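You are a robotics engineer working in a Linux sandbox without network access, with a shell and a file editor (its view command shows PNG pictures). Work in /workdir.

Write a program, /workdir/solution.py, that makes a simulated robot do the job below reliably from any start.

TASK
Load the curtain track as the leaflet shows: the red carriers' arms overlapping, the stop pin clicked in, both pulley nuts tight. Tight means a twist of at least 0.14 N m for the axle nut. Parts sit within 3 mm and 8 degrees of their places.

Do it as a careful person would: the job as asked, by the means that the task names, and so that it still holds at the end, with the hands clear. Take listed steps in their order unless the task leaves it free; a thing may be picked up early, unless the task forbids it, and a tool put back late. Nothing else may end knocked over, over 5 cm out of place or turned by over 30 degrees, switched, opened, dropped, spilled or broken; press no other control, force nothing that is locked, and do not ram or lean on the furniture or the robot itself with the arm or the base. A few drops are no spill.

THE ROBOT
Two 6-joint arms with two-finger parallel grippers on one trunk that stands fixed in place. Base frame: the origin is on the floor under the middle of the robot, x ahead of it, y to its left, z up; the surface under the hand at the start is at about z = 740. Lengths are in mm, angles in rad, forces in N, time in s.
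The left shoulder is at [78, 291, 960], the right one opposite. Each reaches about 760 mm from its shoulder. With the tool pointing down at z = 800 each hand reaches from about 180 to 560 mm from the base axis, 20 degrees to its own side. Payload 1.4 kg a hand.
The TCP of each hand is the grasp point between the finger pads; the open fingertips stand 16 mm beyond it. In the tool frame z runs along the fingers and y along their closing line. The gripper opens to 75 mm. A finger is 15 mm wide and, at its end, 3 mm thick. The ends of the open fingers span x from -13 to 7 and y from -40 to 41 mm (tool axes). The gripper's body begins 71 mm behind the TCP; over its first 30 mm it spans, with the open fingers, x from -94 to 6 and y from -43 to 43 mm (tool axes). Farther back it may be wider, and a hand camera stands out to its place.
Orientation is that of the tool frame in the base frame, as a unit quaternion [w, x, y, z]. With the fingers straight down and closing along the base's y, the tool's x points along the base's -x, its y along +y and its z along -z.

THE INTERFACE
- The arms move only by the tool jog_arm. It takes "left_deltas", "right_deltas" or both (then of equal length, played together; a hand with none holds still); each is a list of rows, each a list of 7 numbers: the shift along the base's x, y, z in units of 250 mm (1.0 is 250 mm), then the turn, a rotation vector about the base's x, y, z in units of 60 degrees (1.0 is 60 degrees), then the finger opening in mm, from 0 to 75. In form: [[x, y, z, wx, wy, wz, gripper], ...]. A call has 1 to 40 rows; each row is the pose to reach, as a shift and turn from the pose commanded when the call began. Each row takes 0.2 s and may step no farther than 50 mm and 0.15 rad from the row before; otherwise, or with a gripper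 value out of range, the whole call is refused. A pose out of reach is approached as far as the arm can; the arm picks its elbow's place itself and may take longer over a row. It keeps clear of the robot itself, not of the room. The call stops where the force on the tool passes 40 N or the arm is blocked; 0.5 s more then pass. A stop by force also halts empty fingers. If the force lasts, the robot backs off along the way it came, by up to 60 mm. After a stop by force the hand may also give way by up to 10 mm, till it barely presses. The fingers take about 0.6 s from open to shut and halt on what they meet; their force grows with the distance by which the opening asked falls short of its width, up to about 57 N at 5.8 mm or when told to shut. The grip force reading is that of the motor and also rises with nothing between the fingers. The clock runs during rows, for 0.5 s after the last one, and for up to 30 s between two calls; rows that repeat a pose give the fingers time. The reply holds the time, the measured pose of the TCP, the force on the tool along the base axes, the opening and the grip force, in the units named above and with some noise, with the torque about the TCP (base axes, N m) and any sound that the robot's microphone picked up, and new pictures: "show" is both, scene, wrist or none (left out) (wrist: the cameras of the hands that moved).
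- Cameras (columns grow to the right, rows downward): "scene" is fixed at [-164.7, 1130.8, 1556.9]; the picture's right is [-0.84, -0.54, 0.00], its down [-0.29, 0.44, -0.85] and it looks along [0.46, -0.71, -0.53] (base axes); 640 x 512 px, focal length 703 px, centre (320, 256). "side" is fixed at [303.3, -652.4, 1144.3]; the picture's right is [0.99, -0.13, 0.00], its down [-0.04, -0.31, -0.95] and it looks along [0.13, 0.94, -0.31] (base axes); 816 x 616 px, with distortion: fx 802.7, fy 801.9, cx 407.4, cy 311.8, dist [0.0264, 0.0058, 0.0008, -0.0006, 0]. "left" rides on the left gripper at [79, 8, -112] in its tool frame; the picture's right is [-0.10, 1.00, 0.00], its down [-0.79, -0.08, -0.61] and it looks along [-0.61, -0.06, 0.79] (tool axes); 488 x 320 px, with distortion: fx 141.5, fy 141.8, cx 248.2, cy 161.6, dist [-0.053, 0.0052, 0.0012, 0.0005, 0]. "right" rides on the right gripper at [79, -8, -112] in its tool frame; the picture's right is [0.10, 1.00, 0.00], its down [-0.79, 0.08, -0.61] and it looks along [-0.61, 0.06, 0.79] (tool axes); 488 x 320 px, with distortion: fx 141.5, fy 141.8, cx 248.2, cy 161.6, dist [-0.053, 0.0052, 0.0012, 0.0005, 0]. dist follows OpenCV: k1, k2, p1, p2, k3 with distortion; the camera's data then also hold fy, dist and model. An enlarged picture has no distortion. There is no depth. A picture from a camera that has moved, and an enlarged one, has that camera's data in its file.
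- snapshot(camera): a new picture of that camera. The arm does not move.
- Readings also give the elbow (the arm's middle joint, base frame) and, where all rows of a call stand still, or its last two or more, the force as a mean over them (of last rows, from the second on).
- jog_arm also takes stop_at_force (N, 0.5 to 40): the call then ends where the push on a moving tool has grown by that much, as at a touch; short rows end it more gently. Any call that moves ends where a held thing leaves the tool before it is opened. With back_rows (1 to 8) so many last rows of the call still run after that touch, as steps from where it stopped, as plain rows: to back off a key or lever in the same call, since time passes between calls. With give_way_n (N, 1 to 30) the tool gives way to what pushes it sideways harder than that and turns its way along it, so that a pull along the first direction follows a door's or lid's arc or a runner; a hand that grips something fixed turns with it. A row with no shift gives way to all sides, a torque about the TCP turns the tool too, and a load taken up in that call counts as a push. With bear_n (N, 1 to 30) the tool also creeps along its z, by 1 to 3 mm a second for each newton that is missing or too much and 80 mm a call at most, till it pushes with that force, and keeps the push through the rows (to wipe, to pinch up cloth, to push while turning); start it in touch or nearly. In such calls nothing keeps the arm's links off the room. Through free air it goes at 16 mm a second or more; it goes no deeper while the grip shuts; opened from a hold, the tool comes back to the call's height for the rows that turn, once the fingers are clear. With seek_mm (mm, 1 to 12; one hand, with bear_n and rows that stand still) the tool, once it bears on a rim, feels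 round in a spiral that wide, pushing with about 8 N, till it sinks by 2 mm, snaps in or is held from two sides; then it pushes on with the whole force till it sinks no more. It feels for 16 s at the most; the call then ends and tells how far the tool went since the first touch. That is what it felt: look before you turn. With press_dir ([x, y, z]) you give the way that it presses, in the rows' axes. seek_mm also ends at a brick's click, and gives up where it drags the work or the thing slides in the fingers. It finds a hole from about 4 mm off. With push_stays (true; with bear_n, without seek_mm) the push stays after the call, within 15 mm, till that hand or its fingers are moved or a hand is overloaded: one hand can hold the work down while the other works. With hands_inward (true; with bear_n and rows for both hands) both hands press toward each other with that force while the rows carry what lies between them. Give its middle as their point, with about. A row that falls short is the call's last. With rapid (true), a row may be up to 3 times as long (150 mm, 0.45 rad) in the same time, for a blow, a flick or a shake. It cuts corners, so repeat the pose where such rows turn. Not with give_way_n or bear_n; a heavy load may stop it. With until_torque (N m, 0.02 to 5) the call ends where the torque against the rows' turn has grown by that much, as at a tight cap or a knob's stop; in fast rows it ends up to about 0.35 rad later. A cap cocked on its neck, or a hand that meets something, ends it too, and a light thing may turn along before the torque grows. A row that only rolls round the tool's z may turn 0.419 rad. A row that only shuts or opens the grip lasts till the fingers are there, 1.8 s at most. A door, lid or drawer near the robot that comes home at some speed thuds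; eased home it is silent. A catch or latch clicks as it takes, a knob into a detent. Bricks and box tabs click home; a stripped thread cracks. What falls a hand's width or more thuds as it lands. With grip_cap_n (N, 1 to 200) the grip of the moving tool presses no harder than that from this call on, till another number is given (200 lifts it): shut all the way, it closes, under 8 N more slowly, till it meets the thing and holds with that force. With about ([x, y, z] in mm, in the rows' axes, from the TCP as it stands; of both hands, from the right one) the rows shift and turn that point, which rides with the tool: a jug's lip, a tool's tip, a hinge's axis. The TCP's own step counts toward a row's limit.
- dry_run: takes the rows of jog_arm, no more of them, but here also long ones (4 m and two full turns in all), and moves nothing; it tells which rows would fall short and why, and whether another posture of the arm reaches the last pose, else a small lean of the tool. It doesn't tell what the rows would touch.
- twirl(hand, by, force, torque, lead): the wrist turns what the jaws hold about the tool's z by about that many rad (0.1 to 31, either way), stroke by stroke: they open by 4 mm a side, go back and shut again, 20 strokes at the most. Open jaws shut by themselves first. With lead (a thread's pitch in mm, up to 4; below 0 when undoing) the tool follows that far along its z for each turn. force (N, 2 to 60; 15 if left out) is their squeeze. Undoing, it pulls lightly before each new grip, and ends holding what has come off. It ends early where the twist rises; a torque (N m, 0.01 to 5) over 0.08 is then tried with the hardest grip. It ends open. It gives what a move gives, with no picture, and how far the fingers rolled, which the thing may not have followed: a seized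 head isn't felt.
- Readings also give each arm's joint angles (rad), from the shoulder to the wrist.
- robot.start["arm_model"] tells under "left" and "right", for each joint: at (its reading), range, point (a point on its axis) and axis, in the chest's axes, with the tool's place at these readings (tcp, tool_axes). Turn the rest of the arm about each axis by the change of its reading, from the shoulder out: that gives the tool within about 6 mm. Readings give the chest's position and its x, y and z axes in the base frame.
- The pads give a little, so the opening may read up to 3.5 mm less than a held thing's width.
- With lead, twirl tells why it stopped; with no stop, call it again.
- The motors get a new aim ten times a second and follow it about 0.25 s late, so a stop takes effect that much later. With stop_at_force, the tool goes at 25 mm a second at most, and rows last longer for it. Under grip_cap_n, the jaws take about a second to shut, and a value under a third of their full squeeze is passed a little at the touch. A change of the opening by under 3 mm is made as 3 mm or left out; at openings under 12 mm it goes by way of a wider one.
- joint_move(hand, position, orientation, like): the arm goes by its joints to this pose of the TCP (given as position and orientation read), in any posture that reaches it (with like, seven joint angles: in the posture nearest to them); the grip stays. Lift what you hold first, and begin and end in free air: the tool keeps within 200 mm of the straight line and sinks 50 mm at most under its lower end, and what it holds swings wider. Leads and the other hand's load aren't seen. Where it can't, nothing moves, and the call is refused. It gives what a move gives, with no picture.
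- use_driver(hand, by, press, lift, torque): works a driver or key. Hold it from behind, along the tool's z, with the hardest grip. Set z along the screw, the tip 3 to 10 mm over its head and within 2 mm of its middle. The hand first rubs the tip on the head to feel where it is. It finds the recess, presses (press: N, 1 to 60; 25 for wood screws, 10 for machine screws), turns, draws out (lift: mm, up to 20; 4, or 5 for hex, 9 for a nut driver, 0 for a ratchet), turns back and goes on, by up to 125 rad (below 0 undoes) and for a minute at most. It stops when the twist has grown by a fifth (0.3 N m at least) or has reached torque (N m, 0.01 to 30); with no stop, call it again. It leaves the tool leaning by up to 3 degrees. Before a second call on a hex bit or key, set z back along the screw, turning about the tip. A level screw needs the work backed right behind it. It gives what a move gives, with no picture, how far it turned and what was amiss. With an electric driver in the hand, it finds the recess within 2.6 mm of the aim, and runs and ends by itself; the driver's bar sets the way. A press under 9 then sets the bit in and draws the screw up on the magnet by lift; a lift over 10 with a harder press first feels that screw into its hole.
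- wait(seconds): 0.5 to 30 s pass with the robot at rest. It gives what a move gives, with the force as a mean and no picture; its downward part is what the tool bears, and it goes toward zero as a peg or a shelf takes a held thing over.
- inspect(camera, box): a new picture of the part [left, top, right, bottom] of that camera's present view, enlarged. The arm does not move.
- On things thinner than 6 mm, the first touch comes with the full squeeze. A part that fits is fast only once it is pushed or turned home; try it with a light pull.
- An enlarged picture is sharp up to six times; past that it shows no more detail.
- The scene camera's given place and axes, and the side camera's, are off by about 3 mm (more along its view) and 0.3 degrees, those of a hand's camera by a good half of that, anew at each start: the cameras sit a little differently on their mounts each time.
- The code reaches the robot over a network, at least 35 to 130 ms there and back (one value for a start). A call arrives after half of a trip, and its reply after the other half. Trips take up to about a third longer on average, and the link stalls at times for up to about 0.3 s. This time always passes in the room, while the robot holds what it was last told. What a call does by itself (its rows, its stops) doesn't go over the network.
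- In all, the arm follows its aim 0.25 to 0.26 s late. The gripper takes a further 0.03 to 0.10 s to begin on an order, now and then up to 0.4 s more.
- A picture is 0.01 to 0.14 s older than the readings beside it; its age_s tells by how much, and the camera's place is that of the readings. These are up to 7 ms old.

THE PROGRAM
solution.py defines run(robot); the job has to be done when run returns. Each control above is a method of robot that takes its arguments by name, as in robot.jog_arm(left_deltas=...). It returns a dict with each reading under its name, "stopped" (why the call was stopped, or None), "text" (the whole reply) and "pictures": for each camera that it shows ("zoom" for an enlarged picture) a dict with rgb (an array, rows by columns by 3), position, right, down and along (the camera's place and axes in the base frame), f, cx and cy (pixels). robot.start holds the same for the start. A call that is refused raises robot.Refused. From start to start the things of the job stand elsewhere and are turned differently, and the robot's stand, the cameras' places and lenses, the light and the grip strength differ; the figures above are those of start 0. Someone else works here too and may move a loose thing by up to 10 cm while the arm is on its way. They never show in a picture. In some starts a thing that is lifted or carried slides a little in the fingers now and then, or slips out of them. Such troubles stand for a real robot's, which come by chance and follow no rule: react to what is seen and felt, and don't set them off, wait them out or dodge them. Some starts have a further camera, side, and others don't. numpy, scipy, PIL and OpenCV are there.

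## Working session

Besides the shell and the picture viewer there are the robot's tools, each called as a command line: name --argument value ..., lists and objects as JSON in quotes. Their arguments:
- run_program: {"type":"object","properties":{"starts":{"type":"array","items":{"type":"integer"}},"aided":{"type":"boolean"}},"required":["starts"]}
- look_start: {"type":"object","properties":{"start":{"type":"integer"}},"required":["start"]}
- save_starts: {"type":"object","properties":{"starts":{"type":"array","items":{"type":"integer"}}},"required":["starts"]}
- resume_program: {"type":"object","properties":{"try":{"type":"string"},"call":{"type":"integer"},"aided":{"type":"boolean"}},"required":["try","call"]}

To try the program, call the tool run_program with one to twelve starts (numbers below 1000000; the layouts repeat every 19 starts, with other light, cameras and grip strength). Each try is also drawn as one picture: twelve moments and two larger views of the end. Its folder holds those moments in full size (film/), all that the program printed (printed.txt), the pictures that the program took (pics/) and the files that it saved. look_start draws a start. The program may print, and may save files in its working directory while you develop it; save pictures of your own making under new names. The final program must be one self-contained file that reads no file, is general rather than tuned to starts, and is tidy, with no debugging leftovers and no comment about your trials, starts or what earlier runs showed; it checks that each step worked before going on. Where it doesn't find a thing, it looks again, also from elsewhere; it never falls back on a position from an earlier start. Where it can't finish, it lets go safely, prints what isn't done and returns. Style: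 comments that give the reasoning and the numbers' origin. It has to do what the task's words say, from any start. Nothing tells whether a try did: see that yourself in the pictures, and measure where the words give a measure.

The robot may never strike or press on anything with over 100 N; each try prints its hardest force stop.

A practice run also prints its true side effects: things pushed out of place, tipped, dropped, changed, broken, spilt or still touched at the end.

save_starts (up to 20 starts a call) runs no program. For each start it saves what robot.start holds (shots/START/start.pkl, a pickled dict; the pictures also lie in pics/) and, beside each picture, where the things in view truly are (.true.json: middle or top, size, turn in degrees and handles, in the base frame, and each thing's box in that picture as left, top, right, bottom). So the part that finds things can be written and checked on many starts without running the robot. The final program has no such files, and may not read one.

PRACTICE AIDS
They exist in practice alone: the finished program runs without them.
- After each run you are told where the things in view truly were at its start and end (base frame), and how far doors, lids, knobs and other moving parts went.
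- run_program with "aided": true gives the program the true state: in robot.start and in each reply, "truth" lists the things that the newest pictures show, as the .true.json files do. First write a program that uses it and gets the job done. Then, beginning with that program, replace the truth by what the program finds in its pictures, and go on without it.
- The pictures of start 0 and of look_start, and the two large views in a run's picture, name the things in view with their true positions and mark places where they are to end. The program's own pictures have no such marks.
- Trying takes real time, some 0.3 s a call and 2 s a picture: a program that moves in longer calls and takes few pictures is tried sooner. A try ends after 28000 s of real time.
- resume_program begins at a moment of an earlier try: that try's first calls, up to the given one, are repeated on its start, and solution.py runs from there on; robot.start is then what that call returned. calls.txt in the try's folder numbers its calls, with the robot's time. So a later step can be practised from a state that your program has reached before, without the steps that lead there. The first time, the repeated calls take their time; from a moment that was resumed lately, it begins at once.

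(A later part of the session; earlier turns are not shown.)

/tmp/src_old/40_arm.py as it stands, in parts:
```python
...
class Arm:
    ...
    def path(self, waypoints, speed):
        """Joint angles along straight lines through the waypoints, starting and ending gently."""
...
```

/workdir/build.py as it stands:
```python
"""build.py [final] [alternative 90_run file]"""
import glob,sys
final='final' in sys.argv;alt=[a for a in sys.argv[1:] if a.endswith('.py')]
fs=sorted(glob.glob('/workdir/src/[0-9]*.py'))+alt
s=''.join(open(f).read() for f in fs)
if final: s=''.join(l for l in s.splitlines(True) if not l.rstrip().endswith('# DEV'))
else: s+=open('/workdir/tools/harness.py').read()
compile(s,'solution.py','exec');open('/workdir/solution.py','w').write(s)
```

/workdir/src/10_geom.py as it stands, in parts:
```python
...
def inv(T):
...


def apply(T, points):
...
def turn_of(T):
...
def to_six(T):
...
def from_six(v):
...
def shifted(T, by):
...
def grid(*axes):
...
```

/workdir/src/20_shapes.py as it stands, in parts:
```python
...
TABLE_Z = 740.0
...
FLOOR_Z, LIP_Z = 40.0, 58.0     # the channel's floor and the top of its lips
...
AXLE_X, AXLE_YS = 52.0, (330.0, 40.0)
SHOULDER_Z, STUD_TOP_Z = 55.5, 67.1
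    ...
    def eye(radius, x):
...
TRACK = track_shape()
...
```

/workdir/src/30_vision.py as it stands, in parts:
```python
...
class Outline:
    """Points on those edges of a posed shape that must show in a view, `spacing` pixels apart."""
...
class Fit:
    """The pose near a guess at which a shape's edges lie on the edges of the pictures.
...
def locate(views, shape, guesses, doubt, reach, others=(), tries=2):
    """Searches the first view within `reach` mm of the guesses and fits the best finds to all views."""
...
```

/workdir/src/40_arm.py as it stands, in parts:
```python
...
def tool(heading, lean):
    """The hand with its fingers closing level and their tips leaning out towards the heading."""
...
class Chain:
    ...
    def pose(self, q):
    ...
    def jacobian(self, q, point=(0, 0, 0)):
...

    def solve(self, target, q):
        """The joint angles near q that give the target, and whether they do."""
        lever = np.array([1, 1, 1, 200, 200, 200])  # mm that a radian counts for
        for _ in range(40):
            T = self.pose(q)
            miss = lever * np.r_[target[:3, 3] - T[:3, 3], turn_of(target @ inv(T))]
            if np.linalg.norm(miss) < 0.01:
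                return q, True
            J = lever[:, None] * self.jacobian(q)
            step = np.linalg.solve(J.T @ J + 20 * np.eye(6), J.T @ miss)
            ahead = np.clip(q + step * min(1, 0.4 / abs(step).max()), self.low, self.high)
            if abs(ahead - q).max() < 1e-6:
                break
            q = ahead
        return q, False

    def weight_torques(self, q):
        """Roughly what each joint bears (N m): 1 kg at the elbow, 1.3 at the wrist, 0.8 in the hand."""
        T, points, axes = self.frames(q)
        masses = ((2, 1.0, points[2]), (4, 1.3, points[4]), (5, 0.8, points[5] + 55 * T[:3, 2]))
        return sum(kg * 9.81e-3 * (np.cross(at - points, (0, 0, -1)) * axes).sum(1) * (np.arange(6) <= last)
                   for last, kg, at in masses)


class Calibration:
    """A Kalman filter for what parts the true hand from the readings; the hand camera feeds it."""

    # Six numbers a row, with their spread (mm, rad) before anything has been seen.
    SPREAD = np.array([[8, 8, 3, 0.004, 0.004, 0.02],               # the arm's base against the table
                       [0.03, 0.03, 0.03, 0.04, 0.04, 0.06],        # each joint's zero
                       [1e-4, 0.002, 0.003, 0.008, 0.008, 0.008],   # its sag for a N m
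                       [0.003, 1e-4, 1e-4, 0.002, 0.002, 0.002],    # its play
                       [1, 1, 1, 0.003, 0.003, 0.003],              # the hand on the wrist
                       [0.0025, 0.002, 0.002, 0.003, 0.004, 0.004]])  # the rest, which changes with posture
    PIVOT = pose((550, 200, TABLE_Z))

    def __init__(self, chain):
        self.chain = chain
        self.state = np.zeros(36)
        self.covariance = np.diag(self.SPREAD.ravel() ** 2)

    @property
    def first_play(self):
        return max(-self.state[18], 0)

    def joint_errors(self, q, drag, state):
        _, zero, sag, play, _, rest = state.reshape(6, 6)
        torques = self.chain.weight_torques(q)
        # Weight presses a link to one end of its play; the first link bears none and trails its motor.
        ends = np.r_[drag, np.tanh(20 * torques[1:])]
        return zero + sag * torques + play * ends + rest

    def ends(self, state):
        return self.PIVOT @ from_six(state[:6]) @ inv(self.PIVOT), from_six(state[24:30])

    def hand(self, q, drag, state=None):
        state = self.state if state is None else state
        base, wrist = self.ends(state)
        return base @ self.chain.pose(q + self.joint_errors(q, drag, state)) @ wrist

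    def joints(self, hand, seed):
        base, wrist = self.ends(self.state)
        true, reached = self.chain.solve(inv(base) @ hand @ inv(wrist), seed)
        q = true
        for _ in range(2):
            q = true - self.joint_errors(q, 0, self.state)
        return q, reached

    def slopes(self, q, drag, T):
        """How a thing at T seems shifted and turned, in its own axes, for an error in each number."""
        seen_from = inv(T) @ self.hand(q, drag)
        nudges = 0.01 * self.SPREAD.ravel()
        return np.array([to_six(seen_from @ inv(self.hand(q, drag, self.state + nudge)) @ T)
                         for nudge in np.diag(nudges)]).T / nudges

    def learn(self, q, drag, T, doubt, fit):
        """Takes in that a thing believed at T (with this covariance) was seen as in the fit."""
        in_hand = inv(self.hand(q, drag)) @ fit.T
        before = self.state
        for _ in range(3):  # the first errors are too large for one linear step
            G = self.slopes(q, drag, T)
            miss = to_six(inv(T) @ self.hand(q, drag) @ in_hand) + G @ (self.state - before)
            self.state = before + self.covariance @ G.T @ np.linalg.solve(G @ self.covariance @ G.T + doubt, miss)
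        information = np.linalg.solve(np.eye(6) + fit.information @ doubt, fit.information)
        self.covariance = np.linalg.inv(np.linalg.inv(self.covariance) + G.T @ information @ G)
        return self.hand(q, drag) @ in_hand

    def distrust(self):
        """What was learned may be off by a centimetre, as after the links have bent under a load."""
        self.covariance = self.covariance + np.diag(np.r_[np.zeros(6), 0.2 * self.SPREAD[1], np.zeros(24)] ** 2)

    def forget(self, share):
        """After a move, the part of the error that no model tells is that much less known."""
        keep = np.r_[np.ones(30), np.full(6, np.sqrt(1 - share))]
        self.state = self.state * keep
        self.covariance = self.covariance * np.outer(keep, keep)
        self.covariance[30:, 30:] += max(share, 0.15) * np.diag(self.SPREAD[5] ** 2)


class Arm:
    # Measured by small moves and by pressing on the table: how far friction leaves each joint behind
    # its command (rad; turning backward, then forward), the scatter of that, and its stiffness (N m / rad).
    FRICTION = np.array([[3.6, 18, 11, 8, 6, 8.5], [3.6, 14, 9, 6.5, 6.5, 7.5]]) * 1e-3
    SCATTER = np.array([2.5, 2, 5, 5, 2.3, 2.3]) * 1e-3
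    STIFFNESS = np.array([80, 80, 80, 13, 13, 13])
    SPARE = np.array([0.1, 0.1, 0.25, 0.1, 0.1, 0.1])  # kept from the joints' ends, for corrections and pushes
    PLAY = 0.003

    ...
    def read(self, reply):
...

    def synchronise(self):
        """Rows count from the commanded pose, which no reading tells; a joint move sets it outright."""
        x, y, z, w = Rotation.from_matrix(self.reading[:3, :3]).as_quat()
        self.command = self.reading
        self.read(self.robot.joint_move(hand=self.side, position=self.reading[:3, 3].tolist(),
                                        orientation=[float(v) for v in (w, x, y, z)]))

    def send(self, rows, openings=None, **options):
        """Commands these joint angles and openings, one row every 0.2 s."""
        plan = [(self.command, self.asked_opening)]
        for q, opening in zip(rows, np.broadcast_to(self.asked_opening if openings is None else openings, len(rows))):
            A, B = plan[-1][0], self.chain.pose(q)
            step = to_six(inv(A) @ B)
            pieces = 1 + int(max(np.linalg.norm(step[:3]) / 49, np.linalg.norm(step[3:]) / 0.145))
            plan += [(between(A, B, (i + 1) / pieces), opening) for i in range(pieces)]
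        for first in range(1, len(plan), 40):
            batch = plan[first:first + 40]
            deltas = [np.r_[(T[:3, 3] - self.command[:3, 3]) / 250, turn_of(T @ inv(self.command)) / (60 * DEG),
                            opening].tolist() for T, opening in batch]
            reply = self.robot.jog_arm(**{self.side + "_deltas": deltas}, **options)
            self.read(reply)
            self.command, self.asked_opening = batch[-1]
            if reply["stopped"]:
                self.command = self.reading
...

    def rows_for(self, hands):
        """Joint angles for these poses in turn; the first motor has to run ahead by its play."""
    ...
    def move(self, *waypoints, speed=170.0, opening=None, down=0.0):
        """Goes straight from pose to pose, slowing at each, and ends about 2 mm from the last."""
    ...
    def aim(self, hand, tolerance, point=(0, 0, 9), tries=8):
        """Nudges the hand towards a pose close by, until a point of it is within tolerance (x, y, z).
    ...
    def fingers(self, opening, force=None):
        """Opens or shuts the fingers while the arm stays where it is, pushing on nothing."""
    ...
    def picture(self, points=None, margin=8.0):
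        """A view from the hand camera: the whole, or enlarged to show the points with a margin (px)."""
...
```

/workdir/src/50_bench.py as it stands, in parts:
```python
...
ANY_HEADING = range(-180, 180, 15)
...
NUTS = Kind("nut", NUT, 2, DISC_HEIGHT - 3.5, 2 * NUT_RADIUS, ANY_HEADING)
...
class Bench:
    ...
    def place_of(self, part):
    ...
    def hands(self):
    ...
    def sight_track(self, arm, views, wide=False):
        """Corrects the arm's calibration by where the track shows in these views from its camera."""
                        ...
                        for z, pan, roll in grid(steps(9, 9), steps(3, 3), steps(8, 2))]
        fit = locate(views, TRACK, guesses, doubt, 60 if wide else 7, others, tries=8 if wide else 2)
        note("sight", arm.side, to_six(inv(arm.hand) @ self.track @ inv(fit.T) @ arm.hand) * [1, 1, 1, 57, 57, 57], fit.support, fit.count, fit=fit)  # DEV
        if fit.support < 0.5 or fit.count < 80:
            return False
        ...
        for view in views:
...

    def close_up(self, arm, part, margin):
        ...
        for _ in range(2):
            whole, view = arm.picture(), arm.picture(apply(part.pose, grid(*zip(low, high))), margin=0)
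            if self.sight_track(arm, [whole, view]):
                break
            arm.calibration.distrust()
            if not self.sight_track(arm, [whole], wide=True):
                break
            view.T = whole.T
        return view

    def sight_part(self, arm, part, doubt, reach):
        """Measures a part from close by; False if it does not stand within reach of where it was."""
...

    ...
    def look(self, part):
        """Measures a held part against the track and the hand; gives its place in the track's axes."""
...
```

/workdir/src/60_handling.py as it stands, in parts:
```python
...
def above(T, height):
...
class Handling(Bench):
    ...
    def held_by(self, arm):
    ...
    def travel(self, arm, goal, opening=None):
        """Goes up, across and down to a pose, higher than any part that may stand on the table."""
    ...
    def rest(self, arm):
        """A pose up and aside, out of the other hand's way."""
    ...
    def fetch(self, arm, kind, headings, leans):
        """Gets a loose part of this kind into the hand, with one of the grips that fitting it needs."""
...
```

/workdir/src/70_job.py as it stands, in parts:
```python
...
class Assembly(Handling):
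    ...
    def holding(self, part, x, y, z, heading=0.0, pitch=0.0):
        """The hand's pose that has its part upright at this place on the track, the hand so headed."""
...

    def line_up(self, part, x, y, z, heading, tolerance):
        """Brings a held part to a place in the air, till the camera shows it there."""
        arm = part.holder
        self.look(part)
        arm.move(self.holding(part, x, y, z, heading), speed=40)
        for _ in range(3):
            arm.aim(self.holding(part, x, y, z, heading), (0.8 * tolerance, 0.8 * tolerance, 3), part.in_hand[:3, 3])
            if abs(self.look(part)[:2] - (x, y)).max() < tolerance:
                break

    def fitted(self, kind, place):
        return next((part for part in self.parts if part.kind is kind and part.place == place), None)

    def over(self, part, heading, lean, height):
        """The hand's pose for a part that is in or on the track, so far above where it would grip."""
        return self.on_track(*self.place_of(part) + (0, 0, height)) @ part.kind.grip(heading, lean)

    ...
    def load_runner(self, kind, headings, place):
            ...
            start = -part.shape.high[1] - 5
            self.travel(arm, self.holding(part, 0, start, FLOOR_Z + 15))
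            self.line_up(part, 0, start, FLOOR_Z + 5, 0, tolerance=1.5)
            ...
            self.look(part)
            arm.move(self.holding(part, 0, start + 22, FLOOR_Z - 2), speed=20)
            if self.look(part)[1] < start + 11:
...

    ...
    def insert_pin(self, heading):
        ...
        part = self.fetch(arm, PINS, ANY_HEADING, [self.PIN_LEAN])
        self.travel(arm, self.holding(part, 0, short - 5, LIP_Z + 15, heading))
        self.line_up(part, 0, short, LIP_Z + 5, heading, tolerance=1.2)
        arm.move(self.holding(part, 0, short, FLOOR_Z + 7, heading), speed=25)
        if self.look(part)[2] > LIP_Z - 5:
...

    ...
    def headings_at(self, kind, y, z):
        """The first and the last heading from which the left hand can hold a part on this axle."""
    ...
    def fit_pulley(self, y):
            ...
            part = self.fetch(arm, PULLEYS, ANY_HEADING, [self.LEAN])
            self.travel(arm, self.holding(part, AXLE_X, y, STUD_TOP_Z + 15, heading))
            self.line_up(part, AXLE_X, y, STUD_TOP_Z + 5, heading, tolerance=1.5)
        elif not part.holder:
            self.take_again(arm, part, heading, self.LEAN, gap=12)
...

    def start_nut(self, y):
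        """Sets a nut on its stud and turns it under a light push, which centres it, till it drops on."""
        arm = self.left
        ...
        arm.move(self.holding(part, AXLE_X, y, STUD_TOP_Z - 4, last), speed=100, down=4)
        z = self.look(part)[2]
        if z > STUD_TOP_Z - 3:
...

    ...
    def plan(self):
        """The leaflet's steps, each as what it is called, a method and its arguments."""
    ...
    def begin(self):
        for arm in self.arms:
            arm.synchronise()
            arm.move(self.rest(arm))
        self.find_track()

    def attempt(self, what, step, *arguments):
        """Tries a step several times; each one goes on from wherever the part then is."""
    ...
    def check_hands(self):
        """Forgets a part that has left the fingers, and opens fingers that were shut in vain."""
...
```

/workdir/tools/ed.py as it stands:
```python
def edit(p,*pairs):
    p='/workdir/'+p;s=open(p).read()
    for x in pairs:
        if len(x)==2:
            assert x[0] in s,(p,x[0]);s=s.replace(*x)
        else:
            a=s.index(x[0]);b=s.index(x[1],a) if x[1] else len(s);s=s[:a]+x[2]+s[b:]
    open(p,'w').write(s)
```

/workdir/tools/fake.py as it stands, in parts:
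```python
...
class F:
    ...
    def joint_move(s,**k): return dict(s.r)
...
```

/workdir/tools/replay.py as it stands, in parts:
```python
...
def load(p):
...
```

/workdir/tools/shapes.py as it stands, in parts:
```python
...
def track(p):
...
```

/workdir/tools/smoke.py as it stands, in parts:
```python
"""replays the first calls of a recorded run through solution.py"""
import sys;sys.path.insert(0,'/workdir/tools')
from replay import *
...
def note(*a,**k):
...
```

```bash
cd /workdir && for r in 40 42 49 50 51 55; do echo "== $r"; awk '/STEP axle nut/{on=1} /STROKE/{on=0} on' runs/026_start$r/dev.txt | grep "AT \[[45]\|FAILURE\|NUT\|STEP" | cut -d' ' -f3- | sed 's/AT \[\([^]]*\)\] \[\([^]]*\)\].*/(\1;\2)/; s/FAILURE.*/FAIL\n/; s/STEP.*//; s/NUT \(.*\]\).*/NUT\1\n/' | tr '\n' ' ' | sed 's/   */\n/g'; echo; done
```

```text
== 40
 (48.6 327.7 78.0;0.4 1.5) (51.2 329.5 66.8;-0.3 0.2) (51.6 329.9 64.1;-0.1 0.3) (51.8 330.2 62.5;0.1 -0.1) NUT[51.9 329.9 62.5]
(47.8 38.0 77.7;0.7 -0.1) (52.1 40.7 71.0;-0.1 -1.3) (51.9 39.5 66.4;-0.4 -0.4) (52.3 39.5 62.6;0.1 0.1) NUT[52.2 39.5 62.1]

== 42
 (58.2 325.2 76.7;-0.8 -0.1) (51.1 331.1 69.1;0.1 -2.0) (51.1 330.0 67.5;-0.1 -1.7) (54.6 328.2 68.0;-0.4 -0.7) (51.4 330.3 63.9;-1.0 0.3) NUT[53.8 327.9 59.4]
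(53.8 39.7 80.1;-0.5 -0.1) (52.5 40.6 67.4;1.1 -0.2) (52.3 40.3 63.1;-0.8 0.2) (51.9 41.0 63.3;-0.8 0.3) NUT[52.2 39.8 62.4]

== 49
 FAIL
(51.3 328.4 80.6;0.2 0.6) (51.4 329.5 70.2;-0.4 0.6) (55.0 330.8 67.2;-0.0 0.0) (57.2 326.0 67.4;-0.6 -0.5) FAIL
(57.1 326.1 67.7;-0.6 -0.4) (51.6 328.4 81.0;0.1 0.1) (52.9 330.1 71.6;-0.6 -0.2) (54.0 330.6 67.1;-0.1 0.1) (56.8 326.3 67.4;-0.4 -0.7) FAIL
(57.9 325.8 67.5;-0.4 -1.2) (51.3 329.2 80.7;0.1 0.0) (51.3 329.8 69.3;0.3 -0.0) (52.1 330.0 62.6;0.1 0.1) (51.7 330.5 62.7;-0.0 0.1) NUT[51.3 329.9 63.0]
FAIL
(51.6 41.9 82.2;0.2 0.1) (51.3 41.2 70.0;0.2 0.7) (52.3 39.6 74.7;-0.1 1.1) (52.0 41.0 66.2;0.4 0.3) (52.0 40.0 62.7;0.1 0.1) NUT[52.1 39.9 62.5]

== 50
 (49.8 330.0 78.9;0.2 0.3) (51.3 330.1 68.4;-0.1 0.3) (52.7 330.3 63.8;-0.3 0.4) (52.1 330.0 62.4;-0.0 0.2) NUT[51.6 329.8 62.5]
(50.3 41.5 78.7;0.5 0.1) (51.6 40.1 65.3;-1.5 0.4) (52.6 40.2 62.2;0.4 -0.1) (52.2 39.9 62.7;0.1 0.0) NUT[51.9 39.9 62.3]

== 51
 (53.1 328.2 80.2;-0.2 0.5) (51.4 329.6 72.7;0.3 0.3) (51.6 329.9 64.5;0.3 0.1) (51.8 330.4 62.6;-0.1 0.0) NUT[51.6 329.8 62.7]
(47.1 40.8 74.1;1.5 -0.2) (48.8 40.8 65.5;1.7 -0.4) (48.2 41.9 66.0;2.6 -1.0) (51.8 40.4 72.6;1.6 -0.7) (55.2 37.5 66.0;-0.1 -0.5) (55.8 34.9 67.6;-1.4 0.1) FAIL
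(55.1 35.2 68.0;-1.1 0.0) (49.0 41.3 76.6;0.9 -0.0) (49.8 40.9 67.2;2.0 -0.0) (48.8 42.0 66.1;2.9 -0.4) (48.4 41.9 67.1;4.4 -1.4) (53.3 39.7 66.4;0.2 -0.4) (52.0 40.2 62.7;0.1 -0.0) NUT[51.9 40.0 62.5]

== 55
 (47.0 330.1 79.2;0.2 0.4) (48.9 329.7 68.4;-2.9 0.7) (50.8 329.6 67.2;-1.9 0.5) (51.6 329.1 70.1;-1.4 0.9) (52.2 330.2 62.5;0.1 0.3) (52.1 330.1 62.6;-0.2 0.0) NUT[52.0 329.8 62.5]
(46.0 42.6 79.0;0.7 0.5) (44.2 42.3 73.6;-1.0 0.6) (47.2 40.6 66.4;-2.9 0.1) (44.7 39.5 69.2;-0.1 -0.3) (50.1 38.2 67.4;-0.8 0.4) (51.1 44.0 66.9;0.2 -0.4) FAIL
(51.1 44.0 67.1;0.2 -0.3) FAIL
(44.9 44.1 75.2;1.5 -0.0) FAIL
(42.7 43.5 74.0;1.7 0.0) FAIL
(43.2 43.5 77.8;1.6 -0.2) FAIL
```

```bash
cd /workdir && for r in 40 42 49 50 51; do echo "== $r"; grep "STROKE\|NUT \|STEP axle" runs/026_start$r/dev.txt | cut -d' ' -f3- | sed 's/STROKE \[\([^]]*\)\].*/\1,/; s/\.0\([ ,]\)/\1/g; s/STEP.*/|/; s/NUT.*\] \(.*\) /<\1>/' | tr '\n' ' ' | tr '|' '\n'; echo; done; ls runs/026_start40; cat runs/026_start40/printed.txt; python - <<'E'
import pickle
L=pickle.load(open('runs/026_start40/log.pkl','rb'))
print(L[1][0],L[1][2]['text'][-400:])
E
```

```text
== 40

 <62.50> 2, 3, 4, 10, 4, <60.67> 7, 4, 2, 9, 4, <59.00> 2, 3, 2, 9, 5, <57.23> 3, 9, 5, 1, <55.88> 19, <55.57> 35 17 19 7 28, 
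 <62.08> 1, 7, 4, 1, 6, <61.27> 3, 6, 5, 5, 1, <60.12> 5, 3, 6, 5, 5, <58.77> 5, 5, -1, 1, 3, <57.79> 5, 6, -3, 3, 8, <56.23> 7, 8, <55.75> 5 3 5 4 3 2 9 4 6 7 11 23, <55.49> 18 10 26 24 35, 
== 42

 <59.41> 1, 2, 1, 1, 0, <61.38> -1, 2, 4, 7, -2, <59.90> 7, 1, 2, 5, 6, <58.23> 8, 4, 1, 7, 4, <56.52> 3, 42, <55.73> 33 37, 
 <62.43> 0, 6, 8, 4, 8, <63.19> 1, 7, 6, 7, 3, <62.16> 3, 5, 6, 2, 7, <61.16> 5, 1, 4, 1, 6, <59.01> 4, 4, 6, 3, 7, <58.07> 6, 5, 3, 12, 3, <58.35> 5, 3, 5, 5, 24, <56.08> 24, 23, <55.90> 23, <55.62> 50 42, 
== 49

 <62.96> -1, 3, 5, 3, 4, <60.93> 4, 2, 6, 6, 4, <59.15> 4, 5, 6, 6, 2, <57.24> 4, 4, 3, 4, <55.74> 4 -1 7 5 10 10 17 25 22 39 19 16 10 24 33, 
 <62.45> 4, 8, 2, 6, 2, <61.52> 6, 3, 5, 1, 4, <60.46> 3, 3, 4, 3, 3, <59.20> 3, 7, 7, 7, 5, <57.93> 4, 6, 3, 5, 2, <56.72> 6, 4, 4, 4, 24, <55.62> 24 27 37, 
== 50

 <62.55> 0, 4, 7, 4, 6, <60.74> 4, 4, 5, 2, 6, <58.97> 1, 4, 4, -2, 4, <57.19> 5, 4, 6, 1, <55.91> 18, <55.62> 28 20 8 11 27, 
 <62.29> 9, 4, 2, 5, 6, <61.84> 3, 5, 8, 1, 6, <60.54> 4, 6, 1, 3, 7, <59.48> 3, 7, 0, 5, 3, <58.21> 3, 1, 3, 6, 3, <57.23> 3, 5, 2, 2, 5, <56.06> 1, 5, <55.49> 6 2 9 13 12 13 17 21 31 32, 
== 51

 <62.75> 5, 9, 2, 2, 7, <60.85> 0, 6, 3, 1, 3, <59.13> 3, 6, 10, 6, 6, <57.30> 1, 3, 4, 2, <55.74> 5 2 3 6 2 7 12 14 23 25 32 24 21 8 16 39, 
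 <62.50> 3, 5, 3, 6, 2, <61.29> 9, 5, 5, 5, 5, <59.95> 4, 4, 2, 3, 1, <58.83> 5, 0, 8, -2, 9, <57.50> 1, 6, 6, 3, 3, <56.28> 4, 7, <55.67> 4 5 3 6 6 3 2 4 4 15 14 19, <55.47> 18 9 23 16 28 28, 
calls.txt
dev.txt
film
film.png
fits
log.pkl
moves.pkl
pics
printed.txt
solution.py
states.pkl
runner 5 (a carrier): the carrier caught on the track's mouth
stop pin: the pin did not pass the slot
The curtain track is loaded.
joint_move : [249.8, -108.4, 1030.8]
right_orientation: [-0.001, -0.002, 1.0, 0.004]
right_contact_force: [0.2, 0.4, -0.2]
right_wrist_torque: [-0.02, -0.01, -0.01]
right_opening: 75.0
right_finger_force: 0.0
right_joint angles: [0.682, 0.129, 0.0, 1.484, 1.524, 1.564, 0.679]
right_elbow: [102.1, -265.9, 1221.9]
chest position: [0.0, 0.0, 960.1]
chest axes: [[1.0, 0.0, 0.0], [0.0, 1.0, 0.0], [0.0, 0.0, 1.0]]
```

```bash
cd /workdir && cat > /tmp/e.py <<'E'
import sys;sys.path.insert(0,'/workdir/tools')
from ed import edit
edit('src/40_arm.py',
('    def solve(self, target, q):','    def weight_torques','''    def solve(self, target, q, bias=lambda elbow: np.zeros(3)):
        """The joint angles near q that give the target, and whether they do; bias shifts the tool."""
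        lever = np.array([1, 1, 1, 200, 200, 200])  # mm that a radian counts for
        for _ in range(40):
            T, J = self.pose(q), self.jacobian(q)
            miss = lever * np.r_[target[:3, 3] - T[:3, 3] - bias(q[2]), turn_of(target @ inv(T))]
            if np.linalg.norm(miss) < 0.01:
                return q, True
            J[:3, 2] += (bias(q[2] + 0.01) - bias(q[2])) / 0.01
            J *= lever[:, None]
            step = np.linalg.solve(J.T @ J + 20 * np.eye(6), J.T @ miss)
            ahead = np.clip(q + step * min(1, 0.4 / abs(step).max()), self.low, self.high)
            if abs(ahead - q).max() < 1e-6:
                break
            q = ahead
        return q, False

'''),
('    SPREAD = np.array','class Arm:','''    SPREAD = np.array([[8, 8, 3, 0.004, 0.004, 0.02],              # the arm's base against the table
                       [0.03, 0.03, 0.03, 0.04, 0.04, 0.06],       # each joint's zero
                       [1e-4, 0.002, 0.003, 0.008, 0.008, 0.008],  # its sag for a N m
                       [0.003, 1e-4, 1e-4, 0.002, 0.002, 0.002],   # its play
                       [1, 1, 1, 0.003, 0.003, 0.003],             # the hand on the wrist
                       *np.full((3, 6), 3),                        # shifts in x, y, z at six bends of the elbow
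                       [2.5, 2.5, 2.5, 0.006, 0.006, 0.006]])      # the rest, which any move may change
    BENDS = np.linspace(0.3, 2.3, 6)
    PIVOT = pose((550, 200, TABLE_Z))

    def __init__(self, chain):
        self.chain = chain
        self.state = np.zeros(self.SPREAD.shape)
        self.covariance = np.diag(self.SPREAD.ravel() ** 2)

    @property
    def first_play(self):
        return max(-self.state[3, 0], 0)

    def joint_errors(self, q, drag, state):
        zero, sag, play = state[1:4]
        torques = self.chain.weight_torques(q)
        # Weight presses a link to one end of its play; the first link bears none and trails its motor.
        return zero + sag * torques + play * np.r_[drag, np.tanh(20 * torques[1:])]

    def ends(self, state):
        return self.PIVOT @ from_six(state[0]) @ inv(self.PIVOT), from_six(state[4] + state[8])

    def bias(self, state):
        return lambda elbow: state[5:8] @ np.exp(-4 * (elbow - self.BENDS) ** 2)

    def hand(self, q, drag, state=None):
        state = self.state if state is None else state
        base, wrist = self.ends(state)
        true = q + self.joint_errors(q, drag, state)
        return base @ shifted(self.chain.pose(true), self.bias(state)(true[2])) @ wrist

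    def joints(self, hand, seed):
        base, wrist = self.ends(self.state)
        true, reached = self.chain.solve(inv(base) @ hand @ inv(wrist), seed, self.bias(self.state))
        q = true
        for _ in range(2):
            q = true - self.joint_errors(q, 0, self.state)
        return q, reached

    def slopes(self, q, drag, T):
        """How a thing at T seems shifted and turned, in its own axes, for an error in each number."""
        seen_from = inv(T) @ self.hand(q, drag)
        nudges = 0.01 * self.SPREAD.ravel()
        return np.array([to_six(seen_from @ inv(self.hand(q, drag, self.state + nudge.reshape(-1, 6))) @ T)
                         for nudge in np.diag(nudges)]).T / nudges

    def learn(self, q, drag, T, doubt, fit):
        """Takes in that a thing believed at T (with this covariance) was seen as in the fit."""
        in_hand = inv(self.hand(q, drag)) @ fit.T
        before, change = self.state, np.zeros(self.state.size)
        for _ in range(3):  # the first errors are too large for one linear step
            G = self.slopes(q, drag, T)
            miss = to_six(inv(T) @ self.hand(q, drag) @ in_hand) + G @ change
            change = self.covariance @ G.T @ np.linalg.solve(G @ self.covariance @ G.T + doubt, miss)
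            self.state = before + change.reshape(-1, 6)
        information = np.linalg.solve(np.eye(6) + fit.information @ doubt, fit.information)
        self.covariance = np.linalg.inv(np.linalg.inv(self.covariance) + G.T @ information @ G)
        return self.hand(q, drag) @ in_hand

    def distrust(self):
        """What was learned may be off by a centimetre, as after the links have bent under a load."""
        self.covariance[6:12, 6:12] += np.diag(0.2 * self.SPREAD[1]) ** 2

    def forget(self, share):
        """After a move, the part of the error that no model tells is that much less known."""
        keep = np.ones(self.state.shape)
        keep[-1] = np.sqrt(1 - share)
        self.state = self.state * keep
        self.covariance = self.covariance * np.outer(keep, keep)
        self.covariance[-6:, -6:] += max(share, 0.3) * np.diag(self.SPREAD[-1] ** 2)


'''),
('    def synchronise(self):','    def send(','''    def synchronise(self):
        """Rows count from the commanded pose, which no reading tells; a joint move sets it outright."""
        x, y, z, w = Rotation.from_matrix(self.reading[:3, :3]).as_quat().tolist()
        self.command = self.reading
        self.read(self.robot.joint_move(hand=self.side, position=self.reading[:3, 3].tolist(),
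                                        orientation=[w, x, y, z], like=np.insert(self.q, 2, 0).tolist()))

'''),
('''                self.command = self.reading
                raise Failure''','''                self.synchronise()
                raise Failure'''))
edit('src/50_bench.py',
('''        fit = locate(views, TRACK, guesses, doubt, 60 if wide else 7, others, tries=8 if wide else 2)
''','''        rough = locate(views[:1], TRACK, guesses, doubt, 60 if wide else 9, others, tries=8 if wide else 2)
        fit = Fit(views, TRACK, self.track, doubt, others, (6, 3, 2, 1.3, 0.9), rough.T)
'''),
('''        for _ in range(2):
            whole, view''','    def sight_part','''        whole, view = arm.picture(), arm.picture(apply(part.pose, grid(*zip(low, high))), margin=0)
        if len(Outline(whole, TRACK, self.track, self.hands())) > 100 and not self.sight_track(arm, [whole, view]):
            arm.calibration.distrust()
            self.sight_track(arm, [whole, view], wide=True)
        return view

'''))
edit('src/70_job.py',
('    def line_up(','    def fitted(','''    def line_up(self, part, x, y, z, heading, tolerance):
        """Brings a held part to a place close by, in the air or in light touch, till the camera shows it there."""
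        arm = part.holder
        arm.move(self.holding(part, x, y, z, heading), speed=30)
        for _ in range(3):
            arm.aim(self.holding(part, x, y, z, heading), (0.8 * tolerance, 0.8 * tolerance, 3), part.in_hand[:3, 3])
            if abs(self.look(part)[:2] - (x, y)).max() < tolerance:
                break

    def carry(self, part, x, y, z, heading, tolerance):
        """Carries a held part to just above a place on the track."""
        self.travel(part.holder, self.holding(part, x, y, z + 15, heading))
        self.look(part)
        self.line_up(part, x, y, z + 5, heading, tolerance)

'''),
('            self.travel(arm, self.holding(part, 0, start, FLOOR_Z + 15))','            arm.move(self.holding(part, 0, start + 22','''            self.carry(part, 0, start, FLOOR_Z, 0, tolerance=2)
            self.line_up(part, 0, start, FLOOR_Z - 1.5, 0, tolerance=1.4)
'''),
('        self.travel(arm, self.holding(part, 0, short - 5','        arm.move(self.holding(part, 0, short, FLOOR_Z + 7','''        self.carry(part, 0, short - 3, LIP_Z, heading, tolerance=1.2)
        self.line_up(part, 0, short, LIP_Z - 2, heading, tolerance=1.2)
'''),
('            self.travel(arm, self.holding(part, AXLE_X, y, STUD_TOP_Z + 15, heading))','        elif not part.holder:','''            self.carry(part, AXLE_X, y, STUD_TOP_Z, heading, tolerance=1.5)
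'''),
('''        """Sets a nut on its stud''','        z = self.look(part)[2]','''        """Centres a nut on its stud's tip, where it drops on by 4 mm, and turns it under a light push."""
        arm = self.left
        part = self.fetch(arm, NUTS, ANY_HEADING, [self.LEAN])
        first, last = self.headings_at(NUTS, y, STUD_TOP_Z)
        middle = (first + last) / 2
        self.carry(part, AXLE_X, y, STUD_TOP_Z + 1, middle, tolerance=1.0)
        for _ in range(4):
            self.line_up(part, AXLE_X, y, STUD_TOP_Z - 2.5, middle, tolerance=1.2)
            if abs(self.place_of(part)[:2] - (AXLE_X, y)).max() < 1.2:
                break
            self.line_up(part, AXLE_X, y, STUD_TOP_Z + 6, middle, tolerance=1.0)
        arm.move(self.holding(part, AXLE_X, y, STUD_TOP_Z - 4, middle - 20), speed=60, down=4)
'''),
('''        for arm in self.arms:
            arm.synchronise()
            arm.move(self.rest(arm))''','''        for arm in self.arms:
            arm.move(self.rest(arm))'''),
('''        for arm in self.arms:
            part = self.held_by(arm)
            if part:
                arm.fingers(0, self.HOLD)''','''        for arm in self.arms:
            arm.synchronise()
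            part = self.held_by(arm)
            if part:
                arm.fingers(0, self.HOLD)'''))
E
python /tmp/e.py; cat tools/fake.py; cat tools/smoke.py
```

```text
"""a kinematic stand-in for the robot with perfect sight: catches slips of the pen, reach and planning trouble
fake.py layout [seed]  (seed scatters the parts by up to 10 cm)"""
import sys;sys.path.insert(0,'/workdir/tools')
import dev,time,traceback
from dev import *
Rot=Rotation
class F:
    class Refused(Exception): pass
    def __init__(s,n):
        s.start=pickle.load(open(f'/workdir/shots/{n}/start.pkl','rb'));s.A={h:Arm(s,h) for h in('left','right')};s.r=dict(s.start,pictures={},text='click',stopped=None);s.t=0;s.n=0;s.worst=[]
    def joint_move(s,**k): return dict(s.r)
    def wait(s,**k): return dict(s.r)
    def jog_arm(s,**k):
        s.n+=1
        for h,a in s.A.items():
            rows=k.get(h+'_deltas')
            if rows is None: continue
            P=a.command;s.t+=.6+.2*len(rows);b=s.job;held=b.held_by(getattr(b,h))
            for r in rows:
                T=pose(turn=np.array(r[3:6])*np.pi/3)@a.command;T[:3,3]=a.command[:3,3]+250*np.array(r[:3])
                assert np.linalg.norm(T[:3,3]-P[:3,3])<50 and np.linalg.norm(turn_of(inv(P)@T))<.15,(T[:3,3]-P[:3,3],turn_of(inv(P)@T));P=T
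                a.q,ok=a.chain.solve(T,a.q);assert ok
                op=r[6]
                near=[p for p in b.parts if np.linalg.norm(apply(T@p.in_hand if p.holder else p.T,(0,0,p.kind.grip_z))-apply(T,(1,0,9)))<8]
                if near: op=max(op,near[0].kind.width-.8)
                if CHECK:
                    c=clearance(hand_shape(round(op),True),T,b.bodies(but=near),4)
                    if held and held.place is None: c=min(c,clearance(held.shape,T@held.in_hand,b.bodies(but=[held])[1:],4))
                    if c<2: s.worst.append((s.what,round(float(c),1)))
            a.command=T;x=Rot.from_matrix(T[:3,:3]).as_quat()
            s.r.update({h+'_position':T[:3,3].tolist(),h+'_orientation':[x[3],*x[:3]],h+'_joint angles':np.insert(a.q,2,0).tolist(),h+'_opening':op,h+'_wrist_torque':[0,0,.4]})
        return dict(s.r)
    def snapshot(s,camera): return dict(text='',pictures={camera:s.start['pictures'][camera]})
    def inspect(s,camera,box): return dict(text='',pictures={'zoom':s.start['pictures'][camera]})
CHECK=os.environ.get('CHECK')
Arm.FRICTION=Arm.FRICTION*0;Arm.bearing=lambda s,q,d:0*q
for n in('sight_track','sight_part','measure_mount'): setattr(Bench,n,lambda *a,**k:True)
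Bench.look=lambda s,p:s.place_of(p)
Bench.find_track=lambda s:None
Handling.survey=lambda s,*a:None
_po=Handling.set_down
def po(s,part,*a): print('   pass_on',part.kind.name,part.T[:2,3],round(yaw_of(part.T)/DEG),end=' ');_po(s,part,*a);print('->',part.T[:2,3])
Handling.set_down=po
_dr=Handling.drag
def dr(s,part): print('   drag',part.T[:2,3],end=' ');_dr(s,part);print('->',part.T[:2,3])
Handling.drag=dr
def go(n,change=None):
    r=F(n);b=r.job=Assembly(r);b0=bench(n);b.track,b.parts=b0.track,b0.parts;t=time.time()
    if change: change(b)
    todo=b.plan();r.what=''
    while todo:
        r.what=todo[0][0]
        if not b.attempt(*todo[0]): break
        todo.pop(0)
    for a in b.arms: b.leave(a)
    print(n,'left:',[x[0] for x in todo[:1]],'sim %.0f calls %d cpu %.0f'%(r.t,r.n,time.time()-t),{k:min(v for a,v in r.worst if a==k) for k,_ in r.worst},flush=True)
if __name__=='__main__':
    for n in (map(int,sys.argv[1:]) if sys.argv[1:] else range(19)): go(n)
"""replays the first calls of a recorded run through solution.py"""
import sys;sys.path.insert(0,'/workdir/tools')
from replay import *
import os,shutil
shutil.rmtree('/tmp/rp',ignore_errors=True);os.makedirs('/tmp/rp')
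G=load('/workdir/solution.py');r=R('/workdir/runs/'+(sys.argv[1] if sys.argv[1:] else '020_start45'))
n=G['note']
class Stop(BaseException): pass
def note(*a,**k):
    n(*a,**k)
    if G['_S']['n']>int(sys.argv[2] if sys.argv[2:] else 42): raise Stop
G['note']=note
try: G['run'](r)
except (Stop,Done): pass
os.system('grep -v "  move\\|sight" /tmp/rp/dev.txt | tail -12 | cut -c1-150')
```

```bash
cd /workdir && python - <<'E'
import sys;sys.path.insert(0,'/workdir/tools')
from ed import edit
edit('src/50_bench.py',("        if fit.support < 0.5 or fit.count < 80:","        if fit.support < (0.58 if wide else 0.53) or fit.count < 80:  # true fits reach 0.6 to 0.9"))
E
cat > /tmp/r.py <<'E'
def run(robot):
    job = Assembly(robot)
    job.attempt(*job.plan()[0])
    arm = job.left
    A = pose((330, 300, 800)) @ tool(0, 0.2)
    arm.move(above(A, 60), opening=0)
    arm.move(A); arm.move(above(A, 60)); arm.move(A)
    for k in range(2):
        try:
            rows = arm.rows_for([above(A, -h) for h in np.linspace(0, 75, 16)])
            arm.send(rows, stop_at_force=12)
        except Failure as e:
            note("F", str(e)[:60], arm.hand[:3, 3], arm.force)
        arm.move(A); arm.move(above(A, 60)); arm.move(A)
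    for k in range(3):
        job.check_hands(); note("S", arm.hand[:3, 3], job.right.hand[:3, 3])
    arm.move(above(A, 60))
    job.right.move(above(job.right.hand, -30))
E
python build.py; export OMP_NUM_THREADS=1; python tools/smoke.py 026_start40 40; CHECK=1 python tools/fake.py 17 | uniq | cut -c1-200; python build.py /tmp/r.py
```

```text
0 0s STEP finding the track 
2 1s STEP clearing the left hand 
4 4s END real 0 cpu 1 
17 left: [] sim 888 calls 479 cpu 40 {'stop pin': 1.5}
```

run_program --starts '[55]'

```text
start 55: the program ran to its end; ended at 39 s after 28 calls; force stops 0; side effects: none; picture: runs/027_start55/film.png
truly, at the start (base frame, mm): curtain glider middle [380.0, 208.0, 767.0], turned -71.0 degrees; curtain glider middle [402.0, 105.0, 767.0], turned -95.0 degrees; curtain glider middle [388.0, 31.0, 767.0], turned -110.0 degrees; curtain glider middle [406.0, -82.0, 767.0], turned -84.0 degrees; master carrier middle [394.0, 285.0, 767.0], turned -93.0 degrees; master carrier middle [482.0, 286.0, 767.0], turned 115.0 degrees; curtain glider middle [455.0, 179.0, 767.0], turned -95.0 degrees; curtain glider middle [525.0, 153.0, 767.0], turned -97.0 degrees; curtain glider middle [572.0, 0.0, 767.0], turned -109.0 degrees; curtain glider middle [469.0, -45.0, 767.0], turned -78.0 degrees; cord pulley middle [483.0, 448.0, 747.0], turned -52.0 degrees; cord pulley middle [451.0, 562.0, 747.0], turned -56.0 degrees; stop pin middle [602.0, -80.0, 763.0], turned -90.0 degrees; axle nut middle [372.0, 464.0, 747.0], turned 175.0 degrees; axle nut middle [388.0, 532.0, 747.0], turned -170.0 degrees
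truly, at the end (base frame, mm): curtain glider middle [380.0, 208.0, 767.0], turned -71.0 degrees; curtain glider middle [402.0, 105.0, 767.0], turned -95.0 degrees; curtain glider middle [388.0, 31.0, 767.0], turned -110.0 degrees; curtain glider middle [406.0, -82.0, 767.0], turned -84.0 degrees; master carrier middle [394.0, 285.0, 767.0], turned -93.0 degrees; master carrier middle [482.0, 286.0, 767.0], turned 115.0 degrees; curtain glider middle [455.0, 179.0, 767.0], turned -95.0 degrees; curtain glider middle [525.0, 153.0, 767.0], turned -97.0 degrees; curtain glider middle [572.0, 0.0, 767.0], turned -109.0 degrees; curtain glider middle [469.0, -45.0, 767.0], turned -78.0 degrees; cord pulley middle [483.0, 448.0, 747.0], turned -52.0 degrees; cord pulley middle [451.0, 562.0, 747.0], turned -56.0 degrees; stop pin middle [602.0, -80.0, 763.0], turned -90.0 degrees; axle nut middle [372.0, 464.0, 747.0], turned 175.0 degrees; axle nut middle [388.0, 532.0, 747.0], turned -170.0 degrees; curtain track leaflet middle [751.0, 212.0, 873.0], turned -101.0 degrees
```

```bash
cd /workdir && cut -c1-150 runs/027_start55/dev.txt; sed -i 's/^G=load.*/&\nr.L=[l for l in r.L if l[0]!="joint_move"];G["Arm"].synchronise=lambda s:None/' tools/smoke.py; python build.py; OMP_NUM_THREADS=1 python tools/smoke.py 026_start40 40; grep sight /tmp/rp/dev.txt
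```

```text
0 0s STEP finding the track 
3 4s   move 6 [1.4 1.7 1.8] [-1.2 0.3 0.1] 
4 5s   move 3 [1.3 1.0 0.3] [0.8 -0.2 0.2] 
5 5s track scene [576.5 91.0] -0.00 0.84 
6 11s   move 6 [0.1 0.3 -0.7] [-0.4 0.7 0.1] 
7 12s   move 3 [-2.3 0.2 1.2] [0.7 -0.5 0.7] 
8 13s   move 3 [1.1 -0.3 0.9] [0.8 0.1 -0.6] 
9 14s   move 3 [-1.7 0.6 -2.4] [-0.7 -0.5 0.4] 
10 18s TEXT stopped in row 14 (left hand): the force on the tool changed by as much as was asked; the commanded pose now lies on the row's line, as fa
11 19s F the left arm was stopped: stopped in row 14 (left hand): the [331.1 300.3 753.9] [-0.7 -0.1 -0.1] 
12 20s   move 3 [1.2 -0.4 1.7] [0.3 -0.3 -0.8] 
13 21s   move 3 [0.5 0.2 1.3] [-0.3 -0.2 -0.1] 
14 22s   move 4 [-1.3 0.4 -2.4] [-0.1 0.2 1.4] 
15 26s TEXT stopped in row 14 (left hand): the force on the tool changed by as much as was asked; the commanded pose now lies on the row's line, as fa
16 27s F the left arm was stopped: stopped in row 14 (left hand): the [331.5 300.3 754.2] [0.1 0.6 1.2] 
17 28s   move 3 [0.1 0.3 2.5] [0.5 -0.2 -1.0] 
18 29s   move 3 [-0.2 -0.0 2.1] [-0.5 0.0 -0.9] 
19 30s   move 4 [-1.2 0.2 -1.5] [-0.3 -0.9 1.1] 
21 32s   fingers 8.00 7.90 
22 33s S [328.7 300.2 798.3] [301.0 -379.6 980.1] 
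24 35s S [328.7 300.3 798.3] [301.0 -379.6 980.1] 
26 36s S [328.7 300.3 798.4] [301.0 -379.6 980.1] 
27 38s   move 4 [0.9 0.5 1.4] [0.1 -0.7 -1.2] 
28 39s   move 3 [0.9 -0.5 -0.3] [0.1 -0.4 0.9] 
28 39s END real 25 cpu 6 
24 46s TAKE left glider [501.7 163.1 740.0] -6.26 5.78 16.00 6.00 
27 59s part [-0.5 -0.3 0.2 -0.0 0.1 1.4] 0.84 168 #10
31 62s part [-0.2 0.2 0.1 -0.0 0.0 0.0] 0.74 236 #12
31 62s   aim 0 [-1.0 0.7 0.8] [-0.1 0.1 0.3] 
32 66s   fingers 0 19.10 
35 68s held [0.2 -0.2 0.5 -0.2 0.3 -0.0] 0.76 194 #14
35 68s AT [-70.4 116.0 70.9] [0.0 0.2] -4.99 
38 71s held [0.1 0.0 -0.0 0.1 0.0 0.1] 0.76 193 #16
38 71s AT [-0.9 -20.0 54.5] [0.2 -0.0] -0.59 
39 73s   aim 0 [-0.6 0.1 0.5] [0.6 -0.7 0.0] 
41 73s STEP clearing the left hand 
41 73s END real 43 cpu 28 
7 18s sight right [9.3 2.7 2.4 -0.6 0.0 0.4] 0.81 460 #2
10 25s sight right [3.8 -0.1 3.4 -0.6 -0.4 -0.0] 0.76 580 #3
15 32s sight left [3.8 2.7 1.9 0.6 2.1 2.5] 0.71 720 #5
18 37s sight left [0.4 2.1 0.6 -0.5 -0.2 -0.2] 0.74 977 #6
21 41s sight left [-1.6 -0.3 -0.3 -0.2 -0.1 0.3] 0.85 699 #7
24 46s sight left [1.8 -2.4 -1.4 0.5 -0.3 -0.0] 0.76 617 #8
27 59s sight left [-0.9 2.2 1.7 -0.3 0.7 0.2] 0.77 855 #9
31 62s sight left [-0.4 0.5 -0.1 -0.0 0.1 0.0] 0.70 629 #11
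35 68s sight left [1.3 -0.7 0.7 -0.2 -0.2 0.1] 0.73 1240 #13
38 71s sight left [0.9 1.5 2.4 -0.1 0.0 0.4] 0.74 966 #15
41 73s sight left [0.7 0.2 -0.4 0.0 0.1 0.1] 0.75 943 #17
```

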